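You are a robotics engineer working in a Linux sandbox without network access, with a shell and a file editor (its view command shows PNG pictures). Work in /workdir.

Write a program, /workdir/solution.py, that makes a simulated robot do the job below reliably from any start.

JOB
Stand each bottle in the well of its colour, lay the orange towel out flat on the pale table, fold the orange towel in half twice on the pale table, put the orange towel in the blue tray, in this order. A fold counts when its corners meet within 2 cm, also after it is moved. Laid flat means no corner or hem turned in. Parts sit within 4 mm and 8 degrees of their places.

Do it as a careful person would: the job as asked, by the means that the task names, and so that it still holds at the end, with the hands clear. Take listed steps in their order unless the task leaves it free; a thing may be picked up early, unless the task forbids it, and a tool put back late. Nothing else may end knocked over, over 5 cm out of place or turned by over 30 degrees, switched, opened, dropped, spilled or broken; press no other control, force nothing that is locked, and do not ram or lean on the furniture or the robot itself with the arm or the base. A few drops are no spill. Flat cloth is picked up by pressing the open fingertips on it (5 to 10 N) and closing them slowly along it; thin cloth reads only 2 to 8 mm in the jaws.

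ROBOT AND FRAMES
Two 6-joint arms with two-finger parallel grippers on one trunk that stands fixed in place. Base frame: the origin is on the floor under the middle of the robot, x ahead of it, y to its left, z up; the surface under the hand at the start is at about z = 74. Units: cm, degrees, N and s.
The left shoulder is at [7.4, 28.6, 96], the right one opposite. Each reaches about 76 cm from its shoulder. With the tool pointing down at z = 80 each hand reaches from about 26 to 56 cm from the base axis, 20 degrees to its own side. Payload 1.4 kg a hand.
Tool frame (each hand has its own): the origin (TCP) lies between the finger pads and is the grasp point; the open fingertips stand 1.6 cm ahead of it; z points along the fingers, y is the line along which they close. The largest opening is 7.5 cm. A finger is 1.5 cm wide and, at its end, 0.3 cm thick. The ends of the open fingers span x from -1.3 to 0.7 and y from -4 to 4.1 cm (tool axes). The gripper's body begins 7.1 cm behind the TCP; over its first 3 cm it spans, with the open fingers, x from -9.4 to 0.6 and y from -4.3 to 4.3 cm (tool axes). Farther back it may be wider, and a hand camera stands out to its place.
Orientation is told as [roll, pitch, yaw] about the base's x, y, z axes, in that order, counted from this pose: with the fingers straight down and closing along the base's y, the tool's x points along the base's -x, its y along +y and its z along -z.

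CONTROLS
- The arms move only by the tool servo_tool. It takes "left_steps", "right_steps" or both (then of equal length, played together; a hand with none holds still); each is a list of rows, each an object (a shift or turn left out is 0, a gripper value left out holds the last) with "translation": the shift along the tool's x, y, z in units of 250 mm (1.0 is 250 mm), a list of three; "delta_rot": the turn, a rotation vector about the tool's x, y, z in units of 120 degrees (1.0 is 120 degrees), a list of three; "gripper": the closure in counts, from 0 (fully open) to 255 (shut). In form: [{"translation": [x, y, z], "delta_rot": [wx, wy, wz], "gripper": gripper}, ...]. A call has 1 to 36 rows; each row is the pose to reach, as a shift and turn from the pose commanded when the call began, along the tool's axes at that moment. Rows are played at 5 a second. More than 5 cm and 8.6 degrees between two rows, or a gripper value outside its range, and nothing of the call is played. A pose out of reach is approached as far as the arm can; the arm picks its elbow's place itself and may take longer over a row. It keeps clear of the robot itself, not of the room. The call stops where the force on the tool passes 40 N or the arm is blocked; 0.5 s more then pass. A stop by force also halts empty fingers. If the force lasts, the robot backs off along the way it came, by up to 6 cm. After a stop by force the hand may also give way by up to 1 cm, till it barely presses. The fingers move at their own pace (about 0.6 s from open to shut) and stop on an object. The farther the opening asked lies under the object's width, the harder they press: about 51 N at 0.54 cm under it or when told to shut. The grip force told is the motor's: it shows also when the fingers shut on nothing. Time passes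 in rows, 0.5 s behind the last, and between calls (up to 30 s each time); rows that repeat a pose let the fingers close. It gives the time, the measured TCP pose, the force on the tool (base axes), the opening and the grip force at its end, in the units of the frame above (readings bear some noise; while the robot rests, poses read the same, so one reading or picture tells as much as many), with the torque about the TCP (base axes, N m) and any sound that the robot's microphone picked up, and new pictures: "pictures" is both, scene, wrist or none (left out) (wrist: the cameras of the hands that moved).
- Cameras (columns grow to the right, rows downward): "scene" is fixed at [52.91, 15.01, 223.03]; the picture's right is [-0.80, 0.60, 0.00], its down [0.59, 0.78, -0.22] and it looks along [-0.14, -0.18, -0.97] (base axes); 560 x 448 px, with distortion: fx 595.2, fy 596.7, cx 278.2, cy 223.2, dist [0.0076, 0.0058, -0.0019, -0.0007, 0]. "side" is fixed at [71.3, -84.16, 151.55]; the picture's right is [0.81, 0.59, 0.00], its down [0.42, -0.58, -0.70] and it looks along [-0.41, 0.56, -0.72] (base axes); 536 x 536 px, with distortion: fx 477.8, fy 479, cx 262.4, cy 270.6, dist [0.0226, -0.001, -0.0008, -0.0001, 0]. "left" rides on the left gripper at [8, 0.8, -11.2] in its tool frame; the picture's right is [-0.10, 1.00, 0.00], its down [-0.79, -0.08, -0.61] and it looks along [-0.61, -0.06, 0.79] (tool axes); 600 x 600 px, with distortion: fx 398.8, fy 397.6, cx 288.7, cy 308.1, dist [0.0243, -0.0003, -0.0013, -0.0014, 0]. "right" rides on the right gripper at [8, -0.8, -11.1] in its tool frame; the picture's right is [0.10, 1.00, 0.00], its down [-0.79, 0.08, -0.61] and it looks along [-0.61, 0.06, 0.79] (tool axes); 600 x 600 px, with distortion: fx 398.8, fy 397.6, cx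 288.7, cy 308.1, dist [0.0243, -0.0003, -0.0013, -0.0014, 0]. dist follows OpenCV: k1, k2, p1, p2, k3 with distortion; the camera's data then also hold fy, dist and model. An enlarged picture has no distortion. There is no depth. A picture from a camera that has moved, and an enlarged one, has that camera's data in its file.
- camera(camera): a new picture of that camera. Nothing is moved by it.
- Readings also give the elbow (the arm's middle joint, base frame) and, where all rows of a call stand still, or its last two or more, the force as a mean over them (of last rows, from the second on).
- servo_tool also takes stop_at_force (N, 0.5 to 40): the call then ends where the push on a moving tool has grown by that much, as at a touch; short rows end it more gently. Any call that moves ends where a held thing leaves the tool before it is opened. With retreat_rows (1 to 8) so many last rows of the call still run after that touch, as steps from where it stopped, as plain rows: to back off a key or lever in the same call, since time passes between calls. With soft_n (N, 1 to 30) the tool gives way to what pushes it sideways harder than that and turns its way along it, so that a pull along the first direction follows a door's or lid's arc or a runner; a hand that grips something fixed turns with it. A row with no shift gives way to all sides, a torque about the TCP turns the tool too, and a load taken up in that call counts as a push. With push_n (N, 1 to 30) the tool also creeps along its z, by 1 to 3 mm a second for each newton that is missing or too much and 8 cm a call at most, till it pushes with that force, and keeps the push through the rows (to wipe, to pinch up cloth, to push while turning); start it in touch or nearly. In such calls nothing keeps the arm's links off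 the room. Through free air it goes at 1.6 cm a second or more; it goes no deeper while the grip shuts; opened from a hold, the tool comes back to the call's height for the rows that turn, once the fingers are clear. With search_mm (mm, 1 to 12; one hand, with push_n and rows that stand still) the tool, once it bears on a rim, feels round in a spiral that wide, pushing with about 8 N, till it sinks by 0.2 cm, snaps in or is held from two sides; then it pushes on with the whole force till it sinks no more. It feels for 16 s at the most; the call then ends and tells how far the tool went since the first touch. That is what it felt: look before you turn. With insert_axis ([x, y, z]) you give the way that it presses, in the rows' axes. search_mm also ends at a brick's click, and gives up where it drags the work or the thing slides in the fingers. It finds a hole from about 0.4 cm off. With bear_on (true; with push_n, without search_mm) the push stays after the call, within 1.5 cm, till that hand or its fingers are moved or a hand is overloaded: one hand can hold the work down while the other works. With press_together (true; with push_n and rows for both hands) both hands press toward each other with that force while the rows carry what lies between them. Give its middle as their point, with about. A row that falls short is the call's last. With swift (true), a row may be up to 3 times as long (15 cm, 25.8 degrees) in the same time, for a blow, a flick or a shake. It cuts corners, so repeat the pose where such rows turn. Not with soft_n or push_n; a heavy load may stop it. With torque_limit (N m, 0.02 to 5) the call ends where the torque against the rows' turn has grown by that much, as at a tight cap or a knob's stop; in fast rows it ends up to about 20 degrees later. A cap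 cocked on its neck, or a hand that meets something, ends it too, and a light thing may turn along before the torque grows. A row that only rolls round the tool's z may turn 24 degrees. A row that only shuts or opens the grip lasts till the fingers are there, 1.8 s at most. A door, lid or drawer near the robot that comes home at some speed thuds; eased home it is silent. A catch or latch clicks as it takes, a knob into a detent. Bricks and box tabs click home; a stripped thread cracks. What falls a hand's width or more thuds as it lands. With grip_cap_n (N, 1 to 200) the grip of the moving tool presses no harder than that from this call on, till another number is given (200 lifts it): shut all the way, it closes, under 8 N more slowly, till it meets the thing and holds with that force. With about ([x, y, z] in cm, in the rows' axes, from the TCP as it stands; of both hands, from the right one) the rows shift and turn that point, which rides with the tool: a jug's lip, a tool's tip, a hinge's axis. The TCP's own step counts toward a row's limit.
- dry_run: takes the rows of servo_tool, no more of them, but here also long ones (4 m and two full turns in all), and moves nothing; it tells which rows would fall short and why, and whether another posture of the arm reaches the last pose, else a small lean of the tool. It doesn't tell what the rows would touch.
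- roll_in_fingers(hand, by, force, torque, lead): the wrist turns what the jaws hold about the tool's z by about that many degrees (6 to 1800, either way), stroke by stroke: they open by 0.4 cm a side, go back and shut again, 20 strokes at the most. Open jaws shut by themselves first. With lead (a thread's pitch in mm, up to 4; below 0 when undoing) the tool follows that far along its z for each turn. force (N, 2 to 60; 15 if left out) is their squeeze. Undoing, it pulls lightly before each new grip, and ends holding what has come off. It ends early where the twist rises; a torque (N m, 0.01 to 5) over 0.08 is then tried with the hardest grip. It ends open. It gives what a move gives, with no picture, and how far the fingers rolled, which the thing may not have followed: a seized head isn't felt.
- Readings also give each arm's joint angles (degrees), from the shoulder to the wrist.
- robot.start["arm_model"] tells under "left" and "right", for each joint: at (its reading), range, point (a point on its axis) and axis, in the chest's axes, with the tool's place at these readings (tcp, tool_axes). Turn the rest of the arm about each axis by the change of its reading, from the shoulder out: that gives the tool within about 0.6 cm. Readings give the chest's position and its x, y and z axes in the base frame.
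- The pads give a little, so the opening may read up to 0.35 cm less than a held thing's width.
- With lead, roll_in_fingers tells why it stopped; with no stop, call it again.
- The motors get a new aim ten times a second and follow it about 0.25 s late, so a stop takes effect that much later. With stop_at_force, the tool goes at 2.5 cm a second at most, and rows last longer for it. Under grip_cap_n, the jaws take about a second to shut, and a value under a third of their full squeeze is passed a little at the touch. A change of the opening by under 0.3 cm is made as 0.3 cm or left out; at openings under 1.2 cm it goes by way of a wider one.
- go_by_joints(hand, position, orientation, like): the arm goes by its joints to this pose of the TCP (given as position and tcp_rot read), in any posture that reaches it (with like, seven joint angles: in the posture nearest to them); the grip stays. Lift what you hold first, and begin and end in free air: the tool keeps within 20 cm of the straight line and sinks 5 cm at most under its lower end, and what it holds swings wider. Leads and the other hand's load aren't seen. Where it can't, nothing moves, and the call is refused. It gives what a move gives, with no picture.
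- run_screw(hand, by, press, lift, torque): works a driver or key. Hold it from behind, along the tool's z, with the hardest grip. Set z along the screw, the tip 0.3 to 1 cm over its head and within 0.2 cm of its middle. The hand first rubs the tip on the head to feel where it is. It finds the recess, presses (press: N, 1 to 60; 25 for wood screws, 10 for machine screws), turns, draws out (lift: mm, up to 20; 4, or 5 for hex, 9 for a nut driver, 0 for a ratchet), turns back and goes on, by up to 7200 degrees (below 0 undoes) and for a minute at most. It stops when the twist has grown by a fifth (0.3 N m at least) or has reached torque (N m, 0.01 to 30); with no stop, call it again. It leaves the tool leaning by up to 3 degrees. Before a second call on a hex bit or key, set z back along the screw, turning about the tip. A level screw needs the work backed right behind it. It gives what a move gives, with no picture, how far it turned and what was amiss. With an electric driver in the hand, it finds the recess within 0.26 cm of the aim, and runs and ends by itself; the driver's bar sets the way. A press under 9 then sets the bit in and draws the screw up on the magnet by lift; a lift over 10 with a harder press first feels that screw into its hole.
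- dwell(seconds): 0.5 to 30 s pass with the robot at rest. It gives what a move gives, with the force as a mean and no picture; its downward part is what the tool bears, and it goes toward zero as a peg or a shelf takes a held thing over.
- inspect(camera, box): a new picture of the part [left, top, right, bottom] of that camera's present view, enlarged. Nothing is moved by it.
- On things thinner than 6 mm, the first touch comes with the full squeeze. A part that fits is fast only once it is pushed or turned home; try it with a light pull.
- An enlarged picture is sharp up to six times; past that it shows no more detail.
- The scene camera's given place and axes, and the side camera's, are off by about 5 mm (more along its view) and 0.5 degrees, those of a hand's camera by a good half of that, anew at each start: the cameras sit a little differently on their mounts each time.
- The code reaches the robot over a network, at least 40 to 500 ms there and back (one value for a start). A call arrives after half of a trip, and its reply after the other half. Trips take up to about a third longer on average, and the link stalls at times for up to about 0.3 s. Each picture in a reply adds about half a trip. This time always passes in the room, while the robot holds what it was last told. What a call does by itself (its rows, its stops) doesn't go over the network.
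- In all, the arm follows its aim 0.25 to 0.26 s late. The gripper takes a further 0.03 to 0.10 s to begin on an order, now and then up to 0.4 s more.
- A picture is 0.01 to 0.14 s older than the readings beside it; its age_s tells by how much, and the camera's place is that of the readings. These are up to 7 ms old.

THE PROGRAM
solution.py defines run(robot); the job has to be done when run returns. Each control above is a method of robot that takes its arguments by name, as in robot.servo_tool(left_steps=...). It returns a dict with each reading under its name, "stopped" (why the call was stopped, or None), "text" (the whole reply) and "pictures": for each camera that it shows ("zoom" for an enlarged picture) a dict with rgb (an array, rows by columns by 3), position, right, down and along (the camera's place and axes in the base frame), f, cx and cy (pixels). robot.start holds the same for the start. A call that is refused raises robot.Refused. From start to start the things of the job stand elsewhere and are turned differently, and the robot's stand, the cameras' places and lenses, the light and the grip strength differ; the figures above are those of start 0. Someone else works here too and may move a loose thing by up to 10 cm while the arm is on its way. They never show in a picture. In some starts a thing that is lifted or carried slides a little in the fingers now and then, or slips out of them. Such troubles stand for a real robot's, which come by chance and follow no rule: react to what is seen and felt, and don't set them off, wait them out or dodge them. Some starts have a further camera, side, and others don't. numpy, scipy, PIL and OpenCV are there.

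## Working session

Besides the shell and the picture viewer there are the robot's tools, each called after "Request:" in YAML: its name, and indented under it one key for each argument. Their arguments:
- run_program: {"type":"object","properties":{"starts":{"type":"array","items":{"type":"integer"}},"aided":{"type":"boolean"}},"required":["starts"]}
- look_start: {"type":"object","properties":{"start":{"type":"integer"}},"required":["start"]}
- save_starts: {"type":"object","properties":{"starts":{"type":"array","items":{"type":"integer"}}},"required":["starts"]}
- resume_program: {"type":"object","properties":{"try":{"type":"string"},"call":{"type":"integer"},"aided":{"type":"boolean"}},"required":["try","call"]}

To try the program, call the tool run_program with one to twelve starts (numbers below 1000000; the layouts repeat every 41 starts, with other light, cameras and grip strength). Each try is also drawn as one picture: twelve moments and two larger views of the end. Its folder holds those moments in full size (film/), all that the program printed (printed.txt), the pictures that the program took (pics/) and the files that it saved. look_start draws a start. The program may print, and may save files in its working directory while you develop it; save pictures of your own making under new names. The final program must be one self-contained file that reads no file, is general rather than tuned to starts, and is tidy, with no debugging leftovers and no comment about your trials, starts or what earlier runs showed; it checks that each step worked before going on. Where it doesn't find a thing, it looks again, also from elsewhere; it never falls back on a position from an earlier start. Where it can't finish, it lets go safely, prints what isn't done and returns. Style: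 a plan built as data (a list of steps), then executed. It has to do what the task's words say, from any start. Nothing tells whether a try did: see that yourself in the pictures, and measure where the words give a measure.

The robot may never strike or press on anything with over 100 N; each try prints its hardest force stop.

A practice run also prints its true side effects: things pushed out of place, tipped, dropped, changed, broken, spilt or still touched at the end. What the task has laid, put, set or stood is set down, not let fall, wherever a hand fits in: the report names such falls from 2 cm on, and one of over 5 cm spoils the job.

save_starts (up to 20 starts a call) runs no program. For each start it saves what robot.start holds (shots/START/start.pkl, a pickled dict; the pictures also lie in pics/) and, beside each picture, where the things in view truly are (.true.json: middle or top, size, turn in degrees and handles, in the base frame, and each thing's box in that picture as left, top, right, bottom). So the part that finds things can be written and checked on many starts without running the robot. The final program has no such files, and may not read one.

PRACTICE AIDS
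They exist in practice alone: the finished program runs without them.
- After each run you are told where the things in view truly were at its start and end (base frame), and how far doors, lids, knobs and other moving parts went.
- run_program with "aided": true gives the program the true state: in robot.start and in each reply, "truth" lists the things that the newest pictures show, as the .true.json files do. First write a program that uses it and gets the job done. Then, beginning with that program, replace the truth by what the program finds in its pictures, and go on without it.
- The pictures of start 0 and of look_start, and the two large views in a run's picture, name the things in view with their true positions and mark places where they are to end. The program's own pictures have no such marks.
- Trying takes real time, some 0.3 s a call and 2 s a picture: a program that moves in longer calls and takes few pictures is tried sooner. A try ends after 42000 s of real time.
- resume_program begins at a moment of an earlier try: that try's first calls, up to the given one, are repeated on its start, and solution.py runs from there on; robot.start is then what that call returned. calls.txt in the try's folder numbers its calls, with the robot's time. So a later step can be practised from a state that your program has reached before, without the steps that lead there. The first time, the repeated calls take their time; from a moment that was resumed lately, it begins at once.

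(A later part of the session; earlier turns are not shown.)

```bash
cd /workdir && cat src/p7_cloth.py src/p9_job.py src/tt.py 2>/dev/null; ls src dev
```

```text
# ---------------------------------------------------------------- handling cloth

EMPTY_JAWS = 0.12
SPLAY = 36.0
TILTS = combinations(*[range(-105, 106, 15)] * 3).T
TILTS = TILTS[norm(TILTS) <= 106]
PLATE_BERTH = OWN_BODY[0]._replace(rounding=1.5)

# One finger pins the cloth at the anchor. The other starts outside it, lower by the tilt, and
# sweeps along the bearing inward.
Pinch = namedtuple("Pinch", "anchor inward opening tilt")


def best_pair(poses, costs):
    """The least cost for one or both hands, and the pose or row of poses that each takes for it."""
    if len(poses) == 1:
        (hand, total), = costs.items()
        return total.min(), {hand: chosen(poses[hand], total.argmin())}
    few = {hand: np.argsort(costs[hand])[:90] for hand in HANDS}
    (left, radii), (right, _) = (arm_balls(hand, chosen(poses[hand], few[hand]), HAND_ROOM)
                                 for hand in HANDS)
    gap = norm(left[:, None, ..., :7, None, :] - right[..., None, :7, :]) - radii[:7, None] - radii[:7]
    total = (costs["left"][few["left"], None] + costs["right"][few["right"]]
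             + tightness(gap.reshape(*gap.shape[:2], -1).min(-1)))
    picks = np.unravel_index(total.argmin(), total.shape)
    return total.min(), {hand: chosen(poses[hand], few[hand][k]) for hand, k in zip(HANDS, picks)}


def to_inner_finger(pinch, R):
    return R[..., 1] * np.sign(R[..., 1] @ heading(pinch.inward))[..., None]


def closed_to(pinch, pose, width):
    """The pose at which jaws that have closed to this width keep to the anchor and to the table."""
    return shifted(pose, to_inner_finger(pinch, pose.R) * [1, 1, -1] * (pinch.opening - width) / 2)


def plan_pinches(rig, pinches, obstacles, freedom, then=None):
    """The cost and the hands' poses for their pinches.

    freedom tells how far the jaws may turn, and then gives each hand a motion that is to follow.
    """
    off, flip, lean = combinations(freedom * np.arange(-2, 3) / 1.5, (90, -90), range(-36, 43, 6))
    poses, costs, obstacles = {}, {}, obstacles + [PLATE_BERTH]
    for hand, pinch in pinches.items():
        R = (attitude(pinch.inward + flip + off, 0, -np.sign(flip) * pinch.tilt)
             @ turn_by(np.outer(lean, [0, -1, 0])))
        tips = pinch.anchor - pinch.opening / 2 * to_inner_finger(pinch, R)
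        # A leaning finger stands on one corner of its end.
        tips += 0.5 * R[..., 0] * np.clip(3 * R[:, 2:, 0], -1, 1)
        poses[hand] = low = tip_pose(tips, R)
        other = rig.arms[opposite(hand)].aim if len(pinches) == 1 else None
        costs[hand] = (off / freedom) ** 2 + (lean / 25) ** 2 + sum(
            awkwardness(rig, hand, shifted(low, z * UP), obstacles, pinch.opening, other) / 2
            for z in (0, 7, TRAVEL_Z - pinch.anchor[2]))
        if then:
            later = awkwardness(rig, hand, joined(then[hand], low), obstacles)
            change = np.hypot(np.subtract.outer(off + flip, off + flip), np.subtract.outer(lean, lean))
            costs[hand] += np.minimum((later + (change / 20) ** 2).min(1), 30)
    return best_pair(poses, costs)


def hover(rig, poses, obstacles, opening):
    """Bring open hands a little over their poses, from above."""
    approach(rig, {hand: aloft(pose) for hand, pose in poses.items()}, obstacles, opening=opening)
    rig.travel({hand: [shifted(pose, z * UP) for z in (7, 5)] for hand, pose in poses.items()})


def pinch_cloth(rig, pinches, poses):
    """From above: press the open fingertips on the cloth, close them along it and lift it.

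    Gives the point of the cloth that each hand pinned.
    """
    rig.travel({hand: [shifted(pose, z * UP) for z in (2.5, 1, 0)] for hand, pose in poses.items()},
               loaded=True)
    for hand, pinch in pinches.items():
        pose = poses[hand]
        widths = np.r_[[pinch.opening] * 4, np.arange(pinch.opening, 1.2, -0.5), 0]
        # Rows in which the hand stands still would each wait for the fingers.
        way = [shifted(closed_to(pinch, pose, width), 0.12 * (1 - k % 2) * pose.R[:, 0])
               for k, width in enumerate(widths)]
        press = {"push_n": 6, "insert_axis": (-UP @ pose.R).tolist()}
        if rig.move({hand: way}, opening=widths, **press):
            rig.set_jaws([hand], 0.0, **press)
    pinned = {hand: rig.arms[hand].tip for hand in poses}
    rig.travel({hand: [Pose(rig.arms[hand].pose.p + 3.5 * UP, pose.R)]
                for hand, pose in poses.items()}, speed=8)
    check_hold(rig, poses)
    return pinned


def holding(rig):
    return [hand for hand, arm in rig.arms.items() if EMPTY_JAWS < arm.opening < 3]


def check_hold(rig, hands):
    for hand in hands:
        if hand not in holding(rig):
            raise Trouble(f"the {hand} hand holds no cloth")


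def carry(rig, stations, obstacles, **options):
    """Lead held cloth through stations.

    A station is ({hand: the fingertip's place with the tool's axes}, how far these may turn).
    """
    poses = {hand: arm.aim for hand, arm in rig.arms.items()}
    ways, obstacles = {hand: [] for hand in stations[0][0]}, obstacles + [PLATE_BERTH]
    for tips, freedom in stations:
        between = unit(tips["left"].p - tips["right"].p) if len(tips) > 1 else np.zeros(3)
        turned = (norm(TILTS) ** 2 - 0.5 * (TILTS @ between) ** 2) / freedom ** 2
        choices, costs = {}, {}
        for hand, tip in tips.items():
            choices[hand] = tip_pose(tip.p, turn_by(TILTS) @ tip.R)
            motion = norm(inverse(hand, choices[hand]) - inverse(hand, poses[hand]))
            other = None if len(tips) > 1 else poses[opposite(hand)]
            costs[hand] = (turned + (motion / 120) ** 2
                           + awkwardness(rig, hand, choices[hand], obstacles, other=other))
        cost, best = best_pair(choices, costs)
        dbg("  carry", [(h[0], tips[h].p, turn_vector(best[h].R @ tips[h].R.T).round()) for h in tips], cost)  #dbg
        if np.isinf(cost):
            raise Trouble("the cloth cannot be carried there")
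        poses.update(best)
        for hand in tips:
            ways[hand].append(best[hand])
    stopped = rig.move(ways, loaded=len(ways) > 1, **options)
    if stopped and (stopped == OUT_OF_REACH or "stop_at_force" not in options):
        raise Trouble(stopped)
    check_hold(rig, ways)


def station(yaws, line, ahead, height, span, splay, freedom):
    """Hands over a line on the table; splay turns their jaws toward the corners' diagonals."""
    return {hand: Pose(placed(line, [ahead, HANDS[hand] * span / 2, height]),
                       line.R @ attitude(yaw + HANDS[hand] * splay))
            for hand, yaw in yaws.items()}, freedom


def yaw_to_cloth(pinch, pose):
    return 90 * np.sign(wrapped(yaw_of(pose.R) - pinch.inward))


def let_go(rig, outward, obstacles, dabs=()):
    """Open the jaws with the inner fingers at rest, and leave each the way that its hem points.

    On their way these fingers dab the hem down, at the given distances.
    """
    aims, widths = {hand: rig.arms[hand].aim for hand in outward}, np.arange(1.5, 5.6)

    def leg(hand, width, along, rise):
        aim = aims[hand]
        drift = aim.R[:, 1] * np.sign(aim.R[:, 1] @ outward[hand])
        pose = shifted(aim, drift * (width - 0.5) / 2 + along * outward[hand] + rise * UP)
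        lowest = placed(pose, FINGERTIP)[2] - abs(drift[2]) * width / 2
        return shifted(pose, max(TABLE_Z + 0.9 - lowest, 0) * UP)

    def room_along(hand, way):
        return min(clearance(hand, stacked(way), obstacles + [PLATE_BERTH], widths[-1]).min(), 0.3)

    rig.move({hand: [leg(hand, w, 0, 0) for w in widths] for hand in aims}, opening=widths, loaded=True)
    # A hem that is to be dabbed at its very end is first left free to spring open.
    path = [(0, 2.2), (dabs[0] - 1, 1)] if dabs and dabs[0] > 1 else []
    path += [(at + 0.2 * k, rise) for at in dabs for k, rise in enumerate((0.2, -1.1, -1.1, 0.3))]
    path += [(dabs[-1] + 1, 2), (dabs[-1] + 1.2, 4)] if dabs else [(0.6, 0.3), (1, 2), (1.5, 4)]
    rig.move({hand: max(([leg(hand, widths[-1], share * along, rise) for along, rise in path]
                         for share in (1, 0.5, 0)), key=partial(room_along, hand)) for hand in aims},
             speed=8, loaded=True)
    raise_hands(rig, obstacles, outward)


# ---------------------------------------------------------------- the job

# act makes one attempt and looks at its outcome, done judges that outcome, recover makes ready for
# another attempt after a mishap, and needs is the step whose outcome this one builds on.
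Step = namedtuple("Step", "name act done recover attempts needs")


def recover_bottles(rig, room):
    if not holds_bottle(rig, room):
        room.held = None
        rig.set_jaws(HANDS, 3.9, grip_cap_n=200)
    survey_bench(rig, room)
    if room.held:
        park_bottle(rig, room)


def recover_towel(rig, room):
    """Lay down whatever cloth the hands still hold, and look at it afresh."""
    hands = holding(rig)
    if hands:
        lane, arms = plan_lane(room.obstacles())[1], rig.arms
        tips = np.array([arms[hand].tip for hand in hands])
        for hand in set(HANDS) - set(hands):
            rig.set_jaws([hand], 5.0)
            raise_hands(rig, room.obstacles(), [hand])
        drop = tips[:, 2].max() - TABLE_Z - 3.5
        with contextlib.suppress(Trouble):
            if drop > 20 and len(hands) == 1:
                make_way(rig, opposite(hands[0]), room.obstacles())
            way = placed(lane, [30, 0, 0]) - tips.mean(0) if drop > 20 else 0
            carry(rig, [({hand: Pose(at_height(tip + way * along, tip[2] - drop * down), arms[hand].aim.R)
                          for hand, tip in zip(hands, tips)}, 40) for along, down in ((0.7, 0.3), (1, 1))],
                  room.obstacles(but=["tray"]), speed=12)
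    rig.set_jaws(HANDS, 5.0)
    survey_towel(rig, room)


def bottle_steps(room):
    return [Step(f"stand the {colour} bottle in its well", partial(seat_bottle, colour=colour),
                 partial(Room.seated, colour=colour), recover_bottles, 6, None)
            for colour in bottle_order(room)]


def towel_steps():
    steps = [Step("make room for the towel", make_room, lambda room: spare_room(room) > 3.6,
                  recover_towel, 2, None)]
    needs = None
    for name, act, done, attempts in [
            ("lay the towel out flat", flatten_towel, lies_flat, 5),
            ("fold the towel in half", partial(lay_double, **Z1), is_halved, 2),
            ("turn the halved towel", turn_towel, is_turned, 2),
            ("fold the towel in half again", partial(fold_towel, fold=SECOND_FOLD), is_quartered, 2),
            ("put the towel in the tray", put_in_tray, is_stowed, 2)]:
        needs = Step(name, act, done, recover_towel, attempts, needs)
        steps.append(needs)
    return steps + [Step("put the tray back", lambda rig, room: push_tray(rig, room, -room.tray_shift),
                         lambda room: abs(room.tray_shift) < 2, recover_towel, 3, None)]


def carry_out(rig, room, step, tries):
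    """Attempt a step until it is done, making good the steps that it builds on if need be."""
    while not step.done(room):
        if tries[step.name] >= step.attempts or step.needs and not carry_out(rig, room, step.needs, tries):
            return False
        tries[step.name] += 1
        dbg("STEP", step.name, tries[step.name])  #dbg
        for action in (step.act, step.recover, step.recover, step.recover):
            try:
                action(rig, room)
                break
            except Trouble as trouble:
                print(f"{step.name}: {trouble}")
                dbg("TROUBLE", trouble)  #dbg
    return True

PICS=True
def run(robot):
    _take_truth(robot.start);rig=Rig(robot);room=Room();tries=Counter()
    calibrate(rig);save_cal(rig)
    survey_bench(rig,room);survey_towel(rig,room)
    steps=towel_steps()
    if round(robot.start['right_position'][0]*100)%2:
        steps=steps[:4]+[steps[4]._replace(act=partial(lay_double,**Z2),attempts=1)]
    for s in steps:
        if not carry_out(rig,room,s._replace(needs=None,attempts=1) if s.needs else s,tries) and s is not steps[0]: break
    print(list(tries.values()))
dev:
a.py
b1.py
build.py
c1.py
c2.py
c3.py
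cal.pkl
col.py
common.py
dry.py
dry2.py
dry3.py
dry4.py
dry5.py
ed.py
f1.py
f2.py
f3.py
fake.py
g.py
g2.py
g3.py
g4.py
h1.py
h2.py
h3.py
h4.py
h5.py
h6.py
k.sh
kin.py
l.sh
last.sh
lg.sh
m.py
mkres.py
mv.py
s.py
s1.py
sn.sh
sol.py
v.py
w.sh
w1.py
x1.py
x2.py
x3.py
x4.py
x5.py
x6.py

src:
dbg.py
e1.py
e2.py
e3.py
lib0.py
old_p6.py
p1_base.py
p2_reach.py
p3_calibrate.py
p4_see.py
p5_bottles.py
p6_towel_see.py
p7_cloth.py
p8_towel.py
p9_job.py
res.py
t1.py
t10.py
t11.py
t12.py
t13.py
t14.py
t15.py
t16.py
t17.py
t18.py
t19.py
t2.py
t20.py
t21.py
t22.py
t23.py
t24.py
t25.py
t26.py
t27.py
t28.py
t3.py
t4.py
t5.py
t6.py
t7.py
t8.py
t9.py
tb.py
tcommon.py
tfold.py
tt.py
```

```bash
cd /workdir && cat src/p1_base.py
```

```text
"""Stand five bottles in their wells, then flatten, fold and put away a towel.

All lengths are in cm and all angles in degrees, in the robot's base frame.
The arms are first calibrated against the scene camera, using the grain of the table.
run() then builds the plan as a list of steps and carries it out, checking each step.
"""
import contextlib
import itertools
from collections import Counter, namedtuple
from functools import partial

import cv2
import numpy as np
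from scipy.ndimage import gaussian_filter1d, minimum_filter1d
from scipy.optimize import least_squares, linear_sum_assignment
from scipy.spatial.transform import Rotation

TABLE_Z = 74.0
UP = np.array([0.0, 0.0, 1.0])
HANDS = {"left": 1, "right": -1}
FINGERS_DOWN = np.diag([-1.0, 1.0, -1.0])
FULL_OPENING = 7.5
FINGERTIP = np.array([-0.1, 0.0, 1.6])
WRIST = np.array([-4.4, 0.0, -16.63])
UPPER_ARM, FOREARM, FOREARM_BEND, WRIST_LINK = 26.4, 25.224, 13.76, 7.4
JOINT_RANGE = np.array([[-140, 140], [-88, 118], [20, 175], [-88, 88], [-88, 88], [-118, 118]])
# The wrist follows only while it is bent by no more than this beyond the elbow.
WRIST_OVER_ELBOW = 39.0
TRAVEL_Z = 88.0

Pose = namedtuple("Pose", "p R")


class Trouble(Exception):
    """An attempt did not go as planned."""


# ---------------------------------------------------------------- geometry

def turn(axes, degrees):
    return Rotation.from_euler(axes, degrees, degrees=True).as_matrix()


def turn_by(vector):
    turns = Rotation.from_rotvec(np.reshape(vector, (-1, 3)), degrees=True)
    return turns.as_matrix().reshape(*np.shape(vector), 3)


def turn_vector(matrix):
    return Rotation.from_matrix(matrix).as_rotvec(degrees=True)


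def norm(v):
    return np.linalg.norm(v, axis=-1)


def unit(v):
    return np.asarray(v, float) / np.maximum(norm(v), 1e-9)[..., None]


def heading(degrees):
    a = np.radians(degrees)
    return np.stack([np.cos(a), np.sin(a), 0 * a], -1)


def bearing(v):
    return np.degrees(np.arctan2(v[..., 1], v[..., 0]))


def wrapped(degrees):
    return (degrees + 180) % 360 - 180


def at_height(p, z):
    p = np.asarray(p, float)
    return np.stack([p[..., 0], p[..., 1], 0 * p[..., 0] + z], -1)


def attitude(yaw, lean=0.0, side=0.0):
    """Axes of a tool turned by yaw, whose fingers lean toward yaw and to the left of that."""
    yaw, lean, side = np.broadcast_arrays(yaw, lean, side)
    return (turn_by(yaw[..., None] * UP) @ turn_by(np.stack([side, -lean, 0 * yaw], -1))
            @ FINGERS_DOWN)


def yaw_of(R):
    M = R @ FINGERS_DOWN
    return np.degrees(np.arctan2(M[..., 1, 0] - M[..., 0, 1], M[..., 0, 0] + M[..., 1, 1]))


def combinations(*values):
    return np.array(list(itertools.product(*values)), float).T


def tip_pose(tip, R):
    return Pose(np.asarray(tip, float) - R @ FINGERTIP, R)


def frame(origin, facing):
    return Pose(np.asarray(origin, float), turn("z", facing))


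def shifted(pose, by):
    return Pose(pose.p + by, pose.R)


def placed(pose, points):
    return pose.p + np.asarray(points, float) @ pose.R.T


def chosen(poses, index):
    return Pose(poses.p[index], poses.R[index])


def stacked(poses):
    return Pose(*map(np.array, zip(*poses)))


def local(pose, points):
    return (points - pose.p) @ pose.R


def circle(radius, z=0.0, count=24):
    return radius * heading(np.arange(count) * 360 / count) + z * UP


def rectangle(length, width):
    return np.array([[1, 1, 0], [-1, 1, 0], [-1, -1, 0], [1, -1, 0]]) * [length / 2, width / 2, 0]


# ---------------------------------------------------------------- arm model

def shoulder(hand):
    return np.array([6.0, 30.0 * HANDS[hand], 96.0])


def skeleton(hand, q):
    """The elbow, the forearm's end, the wrist's motor and the tool's pose at joint angles q."""
    pitch = q[..., 1] + q[..., 2] + q[..., 3] - 180
    out = heading(q[..., 0])

    def link(length, degrees):
        a = np.radians(degrees)[..., None]
        return length * (np.sin(a) * out + np.cos(a) * UP)

    elbow = shoulder(hand) + 2 * out + link(UPPER_ARM, q[..., 1])
    end = elbow + link(FOREARM, q[..., 1] + q[..., 2] - FOREARM_BEND)
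    wrist = end - link(WRIST_LINK, pitch)
    R = (turn_by(q[..., :1] * UP) @ turn_by(np.multiply.outer(pitch, [0, 1, 0]))
         @ turn_by(q[..., 4:5] * [1, 0, 0]) @ turn_by(q[..., 5:] * UP) @ FINGERS_DOWN)
    return elbow, end, wrist + link(6.3, pitch + 90), Pose(wrist - R @ WRIST, R)


def forward(hand, q):
    return skeleton(hand, np.asarray(q, float))[3]


def inverse(hand, pose):
    """Joint angles for a pose; one that is too far away gives a straight elbow."""
    w = pose.p + pose.R @ WRIST - shoulder(hand)
    swing = bearing(w)
    M = turn_by(-swing[..., None] * UP) @ pose.R @ FINGERS_DOWN
    pitch = np.arctan2(M[..., 0, 2], M[..., 2, 2])
    tilt = -np.arcsin(np.clip(M[..., 1, 2], -1, 1))
    roll = np.arctan2(M[..., 1, 0], M[..., 1, 1])
    r = norm(w[..., :2]) + WRIST_LINK * np.sin(pitch) - 2
    z = w[..., 2] + WRIST_LINK * np.cos(pitch)
    cosine = (r * r + z * z - UPPER_ARM ** 2 - FOREARM ** 2) / (2 * UPPER_ARM * FOREARM)
    bend = np.arccos(np.clip(cosine, -1, 1))
    lift = np.arctan2(r, z) - np.arctan2(FOREARM * np.sin(bend), UPPER_ARM + FOREARM * np.cos(bend))
    bend = bend + np.radians(FOREARM_BEND)
    return np.degrees(np.stack(
        [np.radians(swing), lift, bend, np.pi + pitch - lift - bend, tilt, roll], -1))


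def joint_slack(q):
    """Degrees left before the first joint comes to its end; below 0 is out of reach."""
    return np.minimum(np.minimum(q - JOINT_RANGE[:, 0], JOINT_RANGE[:, 1] - q).min(-1),
                      WRIST_OVER_ELBOW + q[..., 2] - q[..., 3])


def joint_errors(q, errors):
    """True minus read joint angles: six zero offsets, and the sag of four joints."""
    lift, fore, pitch, tilt = np.radians(
        [q[..., 1], q[..., 1] + q[..., 2] - FOREARM_BEND, q[..., 1:4].sum(-1) - 180, q[..., 4]])
    lever = np.sin(fore) - 0.35 * np.sin(pitch)
    load = np.stack([0 * lift, (np.sin(lift) + lever) / 2, lever, -np.sin(pitch),
                     -np.sin(tilt) * np.cos(pitch), 0 * lift], -1)
    return errors[:6] + load * np.r_[0, errors[6:10], 0]


# Six joint offsets, four sags, and the shift and turn of the hand camera on its mount.
USUAL_ERRORS = np.r_[np.zeros(6), 0, 0.45, 0.55, 0.13, np.zeros(6)]
ERROR_SPREAD = np.r_[1.2, 0.7, 0.9, 2, 2, 2, [0.25] * 4, [0.22] * 3, [0.25] * 3]


class Arm:
    """One arm: converts between true poses and those that its motors read and are told."""

    def __init__(self, hand, reading):
        self.hand = hand
        self.errors = USUAL_ERRORS
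        self.take(reading)
        self.told = self.read
        view = View.of(reading["pictures"][hand])
        self.mount = Pose(local(self.read, view.pose.p), self.read.R.T @ view.pose.R)
        self.camera = View(view.rgb, view.K, self.mount)

    def take(self, reading):
        self.read = Pose(np.array(reading[self.hand + "_position"], float),
                         turn("xyz", reading[self.hand + "_tcp_rot"]) @ FINGERS_DOWN)
        self.opening = reading[self.hand + "_grip_width"]
        self.force = np.array(reading[self.hand + "_force"], float)

    def truly(self, pose, errors=None):
        q = inverse(self.hand, pose)
        return forward(self.hand, q + joint_errors(q, self.errors if errors is None else errors))

    def joints_for(self, pose):
        q = inverse(self.hand, pose)
        return q - joint_errors(q, self.errors)

    def slack(self, pose):
        return joint_slack(self.joints_for(pose))

    def command(self, pose):
        """The pose to tell the motors so that the tool truly comes to this one, or nearest."""
        q = self.joints_for(pose)
        bend = max(0, JOINT_RANGE[2, 0] - q[2], (q[3] - q[2] - WRIST_OVER_ELBOW) / 1.5)
        q[1:4] += [-bend / 2, bend, -bend / 2]
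        return forward(self.hand, np.clip(q, *(JOINT_RANGE + [0.3, -0.3]).T))

    def camera_pose(self, read, errors):
        tool = self.truly(read, errors)
        return Pose(tool.p + tool.R @ (self.mount.p + errors[10:13]),
                    tool.R @ turn_by(errors[13:16]) @ self.mount.R)

    @property
    def pose(self):
        return self.truly(self.read)

    @property
    def aim(self):
        return self.truly(self.told)

    @property
    def tip(self):
        return placed(self.pose, FINGERTIP)

    def between(self, a, b, fractions):
        """Poses on the way from a to b: straight where the joints allow it."""
        t = np.asarray(fractions)[:, None]
        line = a.p + t * (b.p - a.p)
        straight = Pose(line, a.R @ turn_by(t * turn_vector(a.R.T @ b.R)))
        qa, qb = inverse(self.hand, a), inverse(self.hand, b)
        swung = forward(self.hand, qa + t * (qb - qa))
        least = min(0.2, joint_slack(qa), joint_slack(qb)) - 0.1
        for way in (straight, Pose(line, swung.R)):
            if joint_slack(inverse(self.hand, way)).min() >= least:
                return way
        return swung


# ---------------------------------------------------------------- pictures

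class Grid:
    """A level raster: its rows run along x and its columns along y."""

    def __init__(self, low, high, step):
        self.low, self.step = np.array(low[:2], float), step
        self.shape = tuple(np.ceil((np.array(high[:2]) - self.low) / step).astype(int))

    @classmethod
    def around(cls, centre, radius, step):
        return cls(np.asarray(centre) - radius, np.asarray(centre) + radius, step)

    def point(self, cells, z=TABLE_Z):
        return at_height(self.low + self.step * np.asarray(cells, float), z)

    def points(self, z=TABLE_Z):
        return self.point(np.moveaxis(np.indices(self.shape), 0, -1), z)

    def corners(self, z=TABLE_Z):
        return self.point(np.array([[0, 0], [0, 1], [1, 1], [1, 0]]) * self.shape, z)

    def pixel(self, points):
        return ((np.asarray(points)[..., :2] - self.low) / self.step)[..., ::-1]


class View:
    """A picture freed of distortion, with the pose of its camera."""

    def __init__(self, rgb, K, pose):
        self.rgb, self.K, self.pose = rgb, K, pose
        self.balance = np.ones(3)

    @classmethod
    def of(cls, picture):
        K = np.array([[picture["f"], 0, picture["cx"]],
                      [0, picture.get("fy", picture["f"]), picture["cy"]], [0, 0, 1]], float)
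        rgb = np.ascontiguousarray(picture["rgb"], np.uint8)
        if picture.get("dist") is not None:
            rgb = cv2.undistort(rgb, K, np.array(picture["dist"], float))
        axes = np.array([picture[k] for k in ("right", "down", "along")], float).T
        return cls(rgb, K, Pose(np.array(picture["position"], float), axes))

    def pixel(self, points):
        seen = local(self.pose, np.asarray(points, float)) @ self.K.T
        return seen[..., :2] / np.maximum(seen[..., 2:], 1e-3)

    def point(self, pixels, z):
        ray = at_height(pixels, 1) @ np.linalg.inv(self.K).T @ self.pose.R.T
        return self.pose.p + ray * (z - self.pose.p[2]) / np.minimum(ray[..., 2:], -1e-3)

    def table_points(self):
        return self.point(np.indices(self.rgb.shape[1::-1]).T, TABLE_Z)

    def shows(self, points, border=0):
        px = self.pixel(points)
        return np.all((px >= border) & (px < np.array(self.rgb.shape[1::-1]) - 1 - border), -1)

    def from_above(self, image, grid, z=TABLE_Z):
        """The image, as it falls on a grid at height z."""
        H = self.K @ self.pose.R.T @ np.c_[[0, grid.step, 0], [grid.step, 0, 0],
                                           grid.point([0, 0], z) - self.pose.p]
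        flat = cv2.warpPerspective(image, H, grid.shape[::-1],
                                   flags=cv2.INTER_LINEAR | cv2.WARP_INVERSE_MAP)
        rows, columns = np.ogrid[:grid.shape[0], :grid.shape[1]]
        flat[H[2, 0] * columns + H[2, 1] * rows + H[2, 2] < 1] = 0
        return flat


def sample(image, pixels):
    pixels = np.asarray(pixels, np.float32)
    flat = pixels.reshape(-1, pixels.shape[-2] if pixels.ndim > 1 else 1, 2)
    values = cv2.remap(np.asarray(image, np.float32), flat, None, cv2.INTER_LINEAR)
    return values.reshape(pixels.shape[:-1] + image.shape[2:])


def blurred(image, sigma):
    return cv2.GaussianBlur(np.asarray(image, np.float32), (0, 0), sigma)


def morph(mask, operation, radius):
    disc = cv2.getStructuringElement(cv2.MORPH_ELLIPSE, (2 * radius + 1,) * 2)
    return cv2.morphologyEx(mask.astype(np.uint8), operation, disc) > 0


def hull_mask(shape, pixels):
    mask = np.zeros(shape[:2], np.uint8)
    corners = np.round(np.clip(pixels, -9000, 9000)).astype(np.int32).reshape(-1, 2)
    return cv2.fillConvexPoly(mask, cv2.convexHull(corners), 1) > 0


def patches(mask, least=1):
    """The connected parts of a mask with at least so many pixels, the largest first."""
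    count, labels, stats, _ = cv2.connectedComponentsWithStats(mask.astype(np.uint8))
    areas = stats[:, cv2.CC_STAT_AREA]
    return [labels == k for k in 1 + np.argsort(-areas[1:count])[:12] if areas[k] >= least]


# ---------------------------------------------------------------- the robot

OUT_OF_REACH = "out of reach"


class Rig:
    """The robot's controls in terms of true poses and calibrated views."""

    def __init__(self, robot):
        self.robot = robot
        self.arms = {hand: Arm(hand, robot.start) for hand in HANDS}
        self.scene = View.of(robot.start["pictures"]["scene"])
        self.balance = {camera: np.ones(3) for camera in ("scene", *HANDS)}

    def call(self, control, **arguments):
        try:
            reply = getattr(self.robot, control)(**arguments)
        except self.robot.Refused as refusal:
            raise Trouble(f"{control} was refused: {refusal}") from None
        for arm in self.arms.values():
            if arm.hand + "_position" in reply:
                arm.take(reply)
        return reply

    def look(self, points):
        """An enlarged scene picture that takes in these points."""
        px = self.scene.pixel(points)
        size = np.array(self.scene.rgb.shape[1::-1])
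        span = size * np.clip((np.ptp(px, axis=0) / size).max(), 1 / 6, 1)
        corner = np.clip((px.min(0) + px.max(0) - span) / 2, 0, size - span)
        if span[0] > 0.9 * size[0]:
            picture = self.call("camera", camera="scene")["pictures"]["scene"]
        else:
            box = [int(v) for v in (*corner, *(corner + span))]
            picture = self.call("inspect", camera="scene", box=box)["pictures"]["zoom"]
        view = View.of(picture)
        view.pose, view.balance = self.scene.pose, self.balance["scene"]
        dbg_view(self, view, "scene")  #dbg
        return view

    def look_around(self, centre, radius):
        return self.look(centre + circle(radius))

    def hand_view(self, hand):
        view = View.of(self.call("camera", camera=hand)["pictures"][hand])
        arm = self.arms[hand]
        view.pose, view.balance = arm.camera_pose(arm.read, arm.errors), self.balance[hand]
        dbg_view(self, view, hand)  #dbg
        return view

    def commands(self, ways, speed):
        """For each hand, the poses to tell it row by row so that it passes its waypoints."""
        rows = {hand: [] for hand in ways}
        now = {hand: self.arms[hand].told for hand in ways}

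        def told(hand, goal, count):
            arm = self.arms[hand]
            return arm.between(now[hand], arm.command(goal), np.linspace(0, 1, count + 1))

        def excess(leg):
            angles = norm(turn_vector(leg.R[:-1].transpose(0, 2, 1) @ leg.R[1:]))
            return max(norm(np.diff(leg.p, axis=0)).max() / min(speed / 5, 4.8), angles.max() / 8.3)

        for goals in zip(*ways.values()):
            count = 12
            for attempt in range(6):
                legs = [told(hand, goal, count) for hand, goal in zip(ways, goals)]
                worst = max(map(excess, legs))
                if attempt and worst <= 1:
                    break
                count = max(1, int(np.ceil(count * worst)))
            for hand, leg in zip(ways, legs):
                rows[hand] += [Pose(p, R) for p, R in zip(leg.p[1:], leg.R[1:])]
                now[hand] = rows[hand][-1]
        return rows

    def steps(self, hand, poses, openings=None):
        origin = self.arms[hand].told
        steps = [{"translation": (local(origin, pose.p) / 25).tolist(),
                  "delta_rot": (turn_vector(origin.R.T @ pose.R) / 120).tolist()} for pose in poses]
        for step, opening in zip(steps, [] if openings is None else openings):
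            step["gripper"] = int(round(255 * np.clip(1 - opening / FULL_OPENING, 0, 1)))
        return steps

    def move(self, ways, speed=23.0, opening=None, rest=0, loaded=False, **options):
        """Lead hands through their waypoints together; gives the reason if that was cut short.

        opening is one width for all rows, or a list of widths for the first rows.
        loaded tells that the hands press or pull, and so may rest away from their aim.
        """
        rows = self.commands(ways, speed)
        count = max(len(next(iter(rows.values()))), np.size(opening)) + rest
        rows = {hand: poses + poses[-1:] * (count - len(poses)) for hand, poses in rows.items()}
        if opening is not None:
            opening = np.pad(np.atleast_1d(opening), (0, count), "edge")
        for first in range(0, count, 36):
            part = slice(first, first + 36)
            widths = None if opening is None else opening[part]
            steps = {hand + "_steps": self.steps(hand, rows[hand][part], widths) for hand in rows}
            reply = self.call("servo_tool", **steps, **options)
            stopped = OUT_OF_REACH if OUT_OF_REACH in reply["text"] else reply["stopped"]
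            for hand in rows:
                arm, goal = self.arms[hand], rows[hand][part][-1]
                if norm(arm.read.p - goal.p) > 1.5 and not (stopped or loaded or options):
                    self.call("dwell", seconds=0.8)
                dbg_move(self, hand, goal, reply, options)  #dbg
                missed = (norm(arm.read.p - goal.p) > 0.45
                          or norm(turn_vector(goal.R.T @ arm.read.R)) > 1.5)
                unturned = norm(turn_vector(goal.R.T @ arm.told.R)) < 1
                if stopped or "push_n" in options or missed and not loaded:
                    arm.told = Pose(arm.read.p, goal.R if options and unturned else arm.read.R)
                else:
                    arm.told = goal
            if stopped:
                return stopped
        return None

    def travel(self, ways, **options):
        """A move that has to run to its end."""
        stopped = self.move(ways, **options)
        if stopped:
            raise Trouble(stopped)

    def go(self, hand, *poses, **options):
        self.travel({hand: poses}, **options)

    def settle(self, hand, goal, tolerance):
        """Make up for what friction and sag leave between a hand and its goal, short of a touch."""
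        arm = self.arms[hand]
        for _ in range(4):
            miss, twist = goal.p - arm.pose.p, turn_vector(goal.R @ arm.pose.R.T)
            there = norm(miss * [1, 1, 0.5]) < tolerance and norm(twist) < 12 * tolerance
            if there or miss[2] < -0.25 and arm.force[2] > 5:
                break
            self.go(hand, Pose(arm.aim.p + 0.8 * miss, turn_by(0.6 * twist) @ arm.aim.R))

    def set_jaws(self, hands, opening, **options):
        return self.move({hand: [self.arms[hand].aim] for hand in hands}, opening=opening,
                         **options)

    def allows(self, hand, poses):
        """Whether the robot's own check finds these poses in reach, one after the other."""
        arm = self.arms[hand]
        steps = self.steps(hand, [arm.command(pose) for pose in poses])
        try:
            text = self.call("dry_run", **{hand + "_steps": steps})["text"]
        except Trouble:
            return False
        dbg("dry run", poses[-1].p, text)  #dbg
        return "fall short" not in text
```

```bash
cd /workdir && cat src/p2_reach.py src/p6_towel_see.py src/dbg.py
```

```text
# ---------------------------------------------------------------- reaching past things

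Box = namedtuple("Box", "pose half rounding")


def ball(centre, radius):
    return Box(Pose(centre, np.eye(3)), np.zeros(3), radius)


def box_distance(box, points):
    over = np.abs(local(box.pose, points)) - box.half
    return norm(np.maximum(over, 0)) + np.minimum(over.max(-1), 0) - box.rounding


# The plate that bears the arms, and the mast between them.
OWN_BODY = [Box(Pose(np.array([0.0, 0.0, 82.5]), np.eye(3)), np.array([16.7, 60.0, 3.7]), 0.0),
            Box(Pose(np.array([-6.0, 0.0, 125.0]), np.eye(3)), np.array([4.0, 3.0, 40.0]), 2.0)]
ARM_RADIUS = 4.6
# Distance from the fingertip, and the finger's breadth and thickness there.
FINGER_SHAPE = [(0.15, 1.5, 0.3), (1, 1.9, 0.45), (2, 2.4, 0.7), (3, 3.5, 1), (4, 4.8, 1.4),
                (5.5, 7, 2.2)]
# Balls (x, y, z, radius) for the gripper's body, its motor, the wrist and the camera.
HAND_BULK = ([(x, y, -7.4, 1.5) for x in (-0.8, -4.4, -8) for y in (-3.1, 0, 3.1)]
             + [(-4.4, 0, -11.5, 3.3), (*WRIST, 3.5), (4, 0, -11.5, 1.5), (8.9, 0, -12.3, 2.3)])
# A few large balls for the room that the hands leave each other.
HAND_ROOM = [(0, 0, -1, 3.5), (-4.8, 0, -7.5, 8.3), (*WRIST, 4), (8.9, 0, -12.3, 4.2)]


def hand_balls(opening=None):
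    """Balls that stand for a hand; without an opening, for shut fingers and only coarsely."""
    if opening is None:
        return [(0, 0, 0.6, 1), (-1, 0, -3, 2.2)] + HAND_BULK
    return [(0.7 - thick / 2 - share * (broad - thick), side * (opening + thick) / 2,
             FINGERTIP[2] - back, thick / 2) for back, broad, thick in FINGER_SHAPE
            for share in (0, 0.5, 1) for side in (-1, 1)] + HAND_BULK


def arm_balls(hand, poses, balls):
    """Centres and radii of a hand's balls in these poses, and of seven more for the forearm."""
    balls = np.array(balls, float)
    elbow, end, motor, _ = skeleton(hand, inverse(hand, poses))
    centres = poses.p[..., None, :] + balls[:, :3] @ np.swapaxes(poses.R, -1, -2)
    return (np.concatenate([centres, motor[..., None, :], np.linspace(end, elbow, 6, axis=-2)], -2),
            np.r_[balls[:, 3], [3.8] * 7])


def clearance(hand, poses, obstacles, opening=None, other=None):
    """For each pose, the least gap to the table, the obstacles, the robot and the other hand."""
    centres, radii = arm_balls(hand, poses, hand_balls(opening))
    gaps = [box_distance(box, centres) - radii for box in OWN_BODY + obstacles]
    gaps.append((centres[..., 2] - TABLE_Z - radii)[..., -7 - len(HAND_BULK):])
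    near = centres[..., :-7, :] - shoulder(hand)
    for link in (centres[..., -1:, :] - shoulder(hand), -10 * UP):
        share = np.clip((near * link).sum(-1) / (link * link).sum(-1), 0, 1)
        gaps.append(norm(near - share[..., None] * link) - ARM_RADIUS - radii[:-7])
    if other is not None:
        centres, radii = arm_balls(hand, poses, HAND_ROOM)
        others, sizes = arm_balls(opposite(hand), other, HAND_ROOM)
        gaps.append((norm(centres[..., None, :] - others) - sizes).min(-1) - radii)
    return np.min([gap.min(-1) for gap in gaps], axis=0)


def opposite(hand):
    return "right" if hand == "left" else "left"


def tightness(gap):
    return np.where(gap > 0.15, 5 * np.clip(1 - gap / 2.5, 0, 1) ** 2, np.inf)


def awkwardness(rig, hand, poses, obstacles, opening=None, other=None):
    """A cost for each pose that rises near obstacles and the joints' ends, to infinity."""
    slack = rig.arms[hand].slack(poses)
    cost = np.where(slack > 1.5, 4 * np.clip(1 - slack / 14, 0, 1) ** 2, np.inf)
    fit = np.isfinite(cost)
    if fit.any():
        cost[fit] += tightness(clearance(hand, chosen(poses, fit), obstacles, opening, other))
    return cost


def swing(hand, a, b, count=3):
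    """Waypoints from pose a to pose b, with all joints turning evenly."""
    return [forward(hand, q)
            for q in np.linspace(inverse(hand, a), inverse(hand, b), count + 1)[1:]]


def route(rig, hand, goal, obstacles):
    """Four waypoints that take a raised hand to a raised goal, clear of the obstacles."""
    arm = rig.arms[hand]
    straight = arm.between(arm.aim, goal, [0.25, 0.5, 0.75, 1])
    ends = inverse(hand, stacked([arm.aim, goal]))
    ways = [swing(hand, arm.aim, goal, 4), [chosen(straight, k) for k in range(4)]]
    for facing in (ends[:, 0].mean(), -20 * HANDS[hand]):
        ahead = forward(hand, [facing, 12, 96, 62, 0, ends[:, 5].mean()])
        ways.append(swing(hand, arm.aim, ahead, 2) + swing(hand, ahead, goal, 2))

    def risk(way):
        poses = stacked([pose for a, b in zip([arm.aim] + way, way) for pose in swing(hand, a, b)])
        room = np.minimum(clearance(hand, poses, obstacles, arm.opening),
                          3 + poses.p[:, 2] - min(arm.aim.p[2], goal.p[2]))
        return round(np.sum(np.maximum(1.5 - room, 0) ** 3))

    return min(ways, key=risk)


def approach(rig, goals, obstacles, **options):
    """Take raised hands to raised goals: together, or else one after the other."""
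    def ways(hands):
        return {hand: route(rig, hand, goals[hand], obstacles) for hand in hands}

    stopped = rig.move(ways(goals), **options)
    if stopped == OUT_OF_REACH and len(goals) > 1:
        for hand in (*goals, *goals):
            stopped = rig.move(ways([hand]), **options)
    if stopped or any(norm(rig.arms[hand].pose.p - goals[hand].p) > 2 for hand in goals):
        raise Trouble(stopped or "the arms are in each other's way")


def descend(rig, hand, goal, tolerance):
    """Ease a hand straight down to its goal."""
    above = rig.arms[hand].pose.p[2] - goal.p[2]
    if above > 2:
        rig.go(hand, *(shifted(goal, z * UP) for z in (0.6 * above, 1.2, 0)))
    rig.settle(hand, goal, tolerance)


def raise_hands(rig, obstacles, hands=tuple(HANDS)):
    """Draw low hands up to the height at which they pass over everything."""
    ways = {}
    for hand in hands:
        arm = rig.arms[hand]
        rise = TRAVEL_Z - placed(arm.aim, FINGERTIP)[2]
        if rise > 1:
            shift = at_height(combinations((-6, -3, 0, 3, 6), (-6, -3, 0, 3, 6)).T, rise)
            turns = np.tile(arm.aim.R, (len(shift), 1, 1))
            cost = norm(shift[:, :2]) + sum(np.minimum(awkwardness(
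                rig, hand, Pose(arm.aim.p + share * shift, turns), obstacles, arm.opening), 30)
                for share in (0.3, 0.6, 1))
            ways[hand] = [shifted(arm.aim, shift[cost.argmin()])]
    if ways and rig.move(ways):
        for hand, way in ways.items():
            rig.move({hand: way})


# Joint angles that hold an arm over the robot's own plate, or folded back behind it.
RESTING = {
    "left": [(-60, -3, 103, 70, 0, 0), (-85, -3, 103, 70, 0, 0), (-10, -55, 135, -60, 0, 0)],
    "right": [(-50, -3, 103, 70, 0, 0), (-90, -3, 103, 70, 0, 0), (-115, -3, 103, 70, 0, 0)],
}


def make_way(rig, hand, obstacles):
    """Rest a raised hand on its own side, unless it is there already."""
    if HANDS[hand] * rig.arms[hand].pose.p[1] < 25:
        rest = max(RESTING[hand], key=lambda q: -abs(q[0] - 40 * HANDS[hand]))
        approach(rig, {hand: forward(hand, rest)}, obstacles)


def hidden_by(hand, pose, eye, points):
    """Which points an arm in this pose hides from the eye."""
    centres, radii = arm_balls(hand, pose, hand_balls())
    centres = np.vstack([centres, np.linspace(centres[-1], shoulder(hand), 6)]) - eye
    widths = np.arcsin(np.minimum((np.r_[radii, [ARM_RADIUS] * 6] + 1.5) / norm(centres), 1))
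    return (unit(points - eye) @ unit(centres).T > np.cos(widths)).any(-1)


def behind_arms(rig, points):
    return np.any([hidden_by(hand, arm.pose, rig.scene.pose.p, points)
                   for hand, arm in rig.arms.items()], axis=0)


def clear_view(rig, points, obstacles, hands=tuple(HANDS)):
    """Rest those arms that hide any of these points from the scene camera; they must be raised."""
    ways = {}
    for hand in hands:
        now = inverse(hand, rig.arms[hand].aim)
        best = min([now] + RESTING[hand], key=lambda q: 1e-4 * np.abs(now - q).max()
                   + hidden_by(hand, forward(hand, q), rig.scene.pose.p, points).mean())
        if best is not now:
            ways[hand] = route(rig, hand, forward(hand, best), obstacles)
    if ways:
        rig.travel(ways)


# ---------------------------------------------------------------- seeing the towel

TOWEL_LENGTH, TOWEL_WIDTH, LAYER = 44.8, 29.8, 0.6
# Points of the outline, anticlockwise and a quarter of a cm apart, and which of them are truly
# the towel's edge rather than that of the picture or of an arm.
Outline = namedtuple("Outline", "points sure")
# inward halves the corner; flaw is near 0 where it is square and sharp, with straight sides.
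Corner = namedtuple("Corner", "point inward angle flaw")
# Corners and sides run anticlockwise from the near left; ragged is the outline's distance from them.
Sheet = namedtuple("Sheet", "pose corners sides ragged")


def find_towel(view, hidden, height=LAYER):
    """The towel's outline in a view; hidden tells which points of the table cannot be seen."""
    orange = coloured(view, "orange")
    parts = patches(morph(mask_from_above(view, orange, TABLE), cv2.MORPH_OPEN, 3), 900)
    if not parts:
        raise Trouble("the orange towel is not in sight")
    extent = TABLE.point(np.argwhere(parts[0]))
    grid = Grid(extent.min(0) - 5, extent.max(0) + 5, 0.08)
    mask = morph(mask_from_above(view, orange, grid, TABLE_Z + 0.7 * height), cv2.MORPH_OPEN, 2)
    contours = cv2.findContours(mask.astype(np.uint8), cv2.RETR_EXTERNAL, cv2.CHAIN_APPROX_NONE)[0]
    points = smoothed(grid.point(max(contours, key=cv2.contourArea)[:, 0, ::-1]), 2)
    along = np.r_[0, np.cumsum(norm(np.diff(points, axis=0)))]
    points = np.stack([np.interp(np.arange(0, along[-1], 0.25), along, v) for v in points.T], -1)
    beside = points + 0.7 * unit(np.cross(np.roll(points, -2, 0) - np.roll(points, 2, 0), UP))
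    on_wood = minimum_filter1d(sample(wooden(view), view.pixel(beside)), 7, mode="wrap") > 0.9
    return Outline(points, view.shows(points, 4) & (on_wood | ~hidden(points)))


def smoothed(loop, sigma):
    return gaussian_filter1d(loop, sigma, axis=0, mode="wrap")


def area_within(points):
    return np.cross(points, np.roll(points, -1, 0))[:, 2].sum() / 2


def find_corners(outline):
    """All places where the outline juts out."""
    loop = smoothed(outline.points, 1.2)
    near, middle, far = (np.array([np.roll(loop, -k, 0), np.roll(loop, k, 0)]) for k in (4, 10, 16))
    sides = unit(far - near)
    angle = (bearing(sides[1]) - bearing(sides[0])) % 360
    bent = norm(np.cross(middle - near, sides)).sum(0)
    blunt = norm(np.cross(outline.points - near, sides)).sum(0)
    flaw = ((angle - 88) / 15) ** 2 + (bent / 0.2) ** 2 + (np.maximum(blunt - 0.25, 0) / 0.3) ** 2
    jut = (bearing(middle[1] - loop) - bearing(middle[0] - loop)) % 360
    peaks = ((jut == minimum_filter1d(jut, 21, mode="wrap")) & (jut < 155)
             & minimum_filter1d(outline.sure, 17, mode="wrap"))
    inward = unit(np.cross(UP, middle[0] - middle[1]))
    return [Corner(outline.points[k], inward[k], angle[k], flaw[k]) for k in np.flatnonzero(peaks)]


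def edge_between(left, right):
    """A frame in the middle of an edge, with its y toward the left end."""
    return frame(at_height((left + right) / 2, TABLE_Z), bearing(left - right) - 90)


def fit_sheet(outline):
    """The four-sided figure that is nearest to an outline."""
    facing = (cv2.minAreaRect(outline.points[:, :2].astype(np.float32))[2] + 45) % 90 - 45
    corners = outline.points[(outline.points @ heading(facing + 135 + 90 * np.arange(4)).T).argmax(0)]
    sides = np.roll(corners, -1, 0) - corners
    inside = np.cross(unit(sides), outline.points[:, None] - corners)[..., 2].min(1)
    facing = bearing(sides[1] - sides[3] + np.cross(UP, sides[0] - sides[2]))
    return Sheet(frame(corners.mean(0), facing), corners, norm(sides), abs(inside).max())


def find_far_edge(outline, near, width):
    """The frame of the edge that stays on the table while the one at near is lifted."""
    points = outline.points[outline.sure]
    points = points[local(near, points)[:, 0] > 12]
    if len(points) < 40:
        raise Trouble("the towel's far edge is not in sight")
    guess = Pose(placed(near, [np.percentile(local(near, points)[:, 0], 85), 0, 0]), near.R)
    points = points[local(guess, points)[:, 0] > -9]
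    spread = np.array([5, 2, 0, 0, 0, 8])

    def misses(values):
        seen = local(moved(guess, values * spread), points)
        return np.r_[np.maximum(seen[:, 0], abs(seen[:, 1]) - width / 2) / 0.3, values]

    return moved(guess, spread * least_squares(misses, np.zeros(6), loss="soft_l1").x)


def find_crease(outline, far, width, depths):
    """How much farther than depths a crease lies from the far edge, at its left and right end."""
    x, y = local(far, outline.points[outline.sure])[:, :2].T
    behind = -x - np.interp(-y, [-width / 2, width / 2], depths)
    along = (abs(behind) < 3) & (abs(y) < width / 2 - 2)
    if along.sum() < 16:
        return np.zeros(2)

    def misses(line):
        return np.r_[(line[0] + line[1] * y - behind)[along] / 0.3, line[1] / 0.01]

    middle, slope = least_squares(misses, [0, 0], loss="soft_l1").x
    dbg("crease", along.sum(), middle + slope * width * np.array([0.5, -0.5]))  #dbg
    return middle + slope * width * np.array([0.4, -0.4])



# ---- development only
import pickle, traceback, sys, time
np.set_printoptions(precision=2, suppress=True, linewidth=220)
_LOG = open('log.txt', 'w', buffering=1)
_S = dict(n=0, t=0, truth={}, views=0, last=None)
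def _f(x): return round(float(x), 2) if isinstance(x, (float, np.floating)) else x
def dbg(*a): print('[%d %.0fs]' % (_S['n'], _S['t']), *map(_f, a), file=_LOG)
def dbg_move(rig, hand, goal, reply, options):
    arm = rig.arms[hand]
    dbg('   mv', hand[0], 'tip', arm.tip, 'err', arm.read.p - goal.p, norm(turn_vector(goal.R.T @ arm.read.R)), 'F', arm.force, 'w', arm.opening, options or '', reply['stopped'] or '',
        [l for l in reply['text'].split('\n') if not l.startswith(('left_', 'right_', 'chest', 'time', 'left joints', 'right joints', 'stopped in'))] or '')
def dbg_view(rig, view, name):
    _S['views'] += 1
    view.id = _S['n']
    with open('views.pkl', 'ab') as f:
        pickle.dump(dict(n=_S['n'], name=name, jpg=cv2.imencode('.jpg', view.rgb, [1, 97, cv2.IMWRITE_JPEG_SAMPLING_FACTOR, cv2.IMWRITE_JPEG_SAMPLING_FACTOR_444])[1], K=view.K, pose=tuple(view.pose), balance=view.balance, truth=dict(_S['truth']),
                         tools={h: tuple(a.pose) for h, a in rig.arms.items()}, openings={h: a.opening for h, a in rig.arms.items()}), f)
def dbg_img(name, rgb): cv2.imwrite('d%03d_%s.jpg' % (_S['n'], name), np.ascontiguousarray(rgb[..., ::-1]))
def truth(name): return _S['truth'].get(name)
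def _take_truth(reply):
    for t in reply.get('truth') or []: _S['truth'][t['name']] = t
_call = Rig.call
def _logged(self, control, **k):
    _S['n'] += 1
    reply = _call(self, control, **k)
    _S['t'] = reply.get('time', _S['t']); _S['last'] = reply
    _take_truth(reply)
    return reply
Rig.call = _logged
def save_cal(rig):
    pickle.dump(dict(errors={h: a.errors for h, a in rig.arms.items()}, scene=tuple(rig.scene.pose), balance=rig.balance), open('cal.pkl', 'wb'))
def dbg_bottle(view, mask, pose, room):
    im = view.rgb.copy(); im[morph(mask, cv2.MORPH_GRADIENT, 1) & mask] = (0, 255, 255)
    cv2.polylines(im, [cv2.convexHull(np.round(view.pixel(placed(pose, BOTTLE))).astype(np.int32))], True, (255, 0, 255), 1)
    for w in WELLS: cv2.polylines(im, [np.round(np.clip(view.pixel(placed(room.holder.pose, w + circle(2.125))), -9000, 9000)).astype(np.int32)], True, (0, 0, 0), 1)
    dbg_img('b', im)

def _true_towel():
    t = truth('orange towel')
    if not t: return ''
    c = np.array(t['own_corners'])
    return ('TRUE', c.ravel(), 'top', t['top_z'], 'open', t['lies_open'], 'gaps03,12,01,23', np.array([norm((c[a] - c[b])[:2]) for a, b in ((0, 3), (1, 2), (0, 1), (2, 3))]))
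def dbg_towel(room):
    s = fit_sheet(room.towel)
    dbg('TOWEL area', area_within(room.towel.points), 'at', s.pose.p[:2], bearing(s.pose.R[:, 0]), 'sides', s.sides, 'ragged', s.ragged, 'flaws', [round(c.flaw, 1).item() for c in find_corners(room.towel)])
    dbg('     ', *_true_towel())
PICS = False
def dbg_side(rig, r=24):
    if not PICS or _S.get('side') is False: return
    try:
        if 'side' not in _S: _S['side'] = rig.call('camera', camera='side')['pictures']['side']
        p = np.mean([rig.arms[h].tip for h in holding(rig) or HANDS], axis=0); p[2] = (p[2] + 74) / 2
        v = View.of(_S['side']); px = v.pixel(p + circle(r)); c = px.mean(0); s = max(np.ptp(px, axis=0).max() / 2, 45)
        c = np.clip(c, s, np.array(v.rgb.shape[1::-1]) - s)
        dbg_img('side', rig.call('inspect', camera='side', box=[int(c[0] - s), int(c[1] - s), int(c[0] + s), int(c[1] + s)])['pictures']['zoom']['rgb'])
        dbg('     ', *_true_towel())
    except Trouble: _S['side'] = False
def dbg_hold(rig, side=False):
    if not PICS: return
    for h in holding(rig): rig.hand_view(h)
    if side: dbg_side(rig, 18)
    else: dbg('     ', *_true_towel())
```

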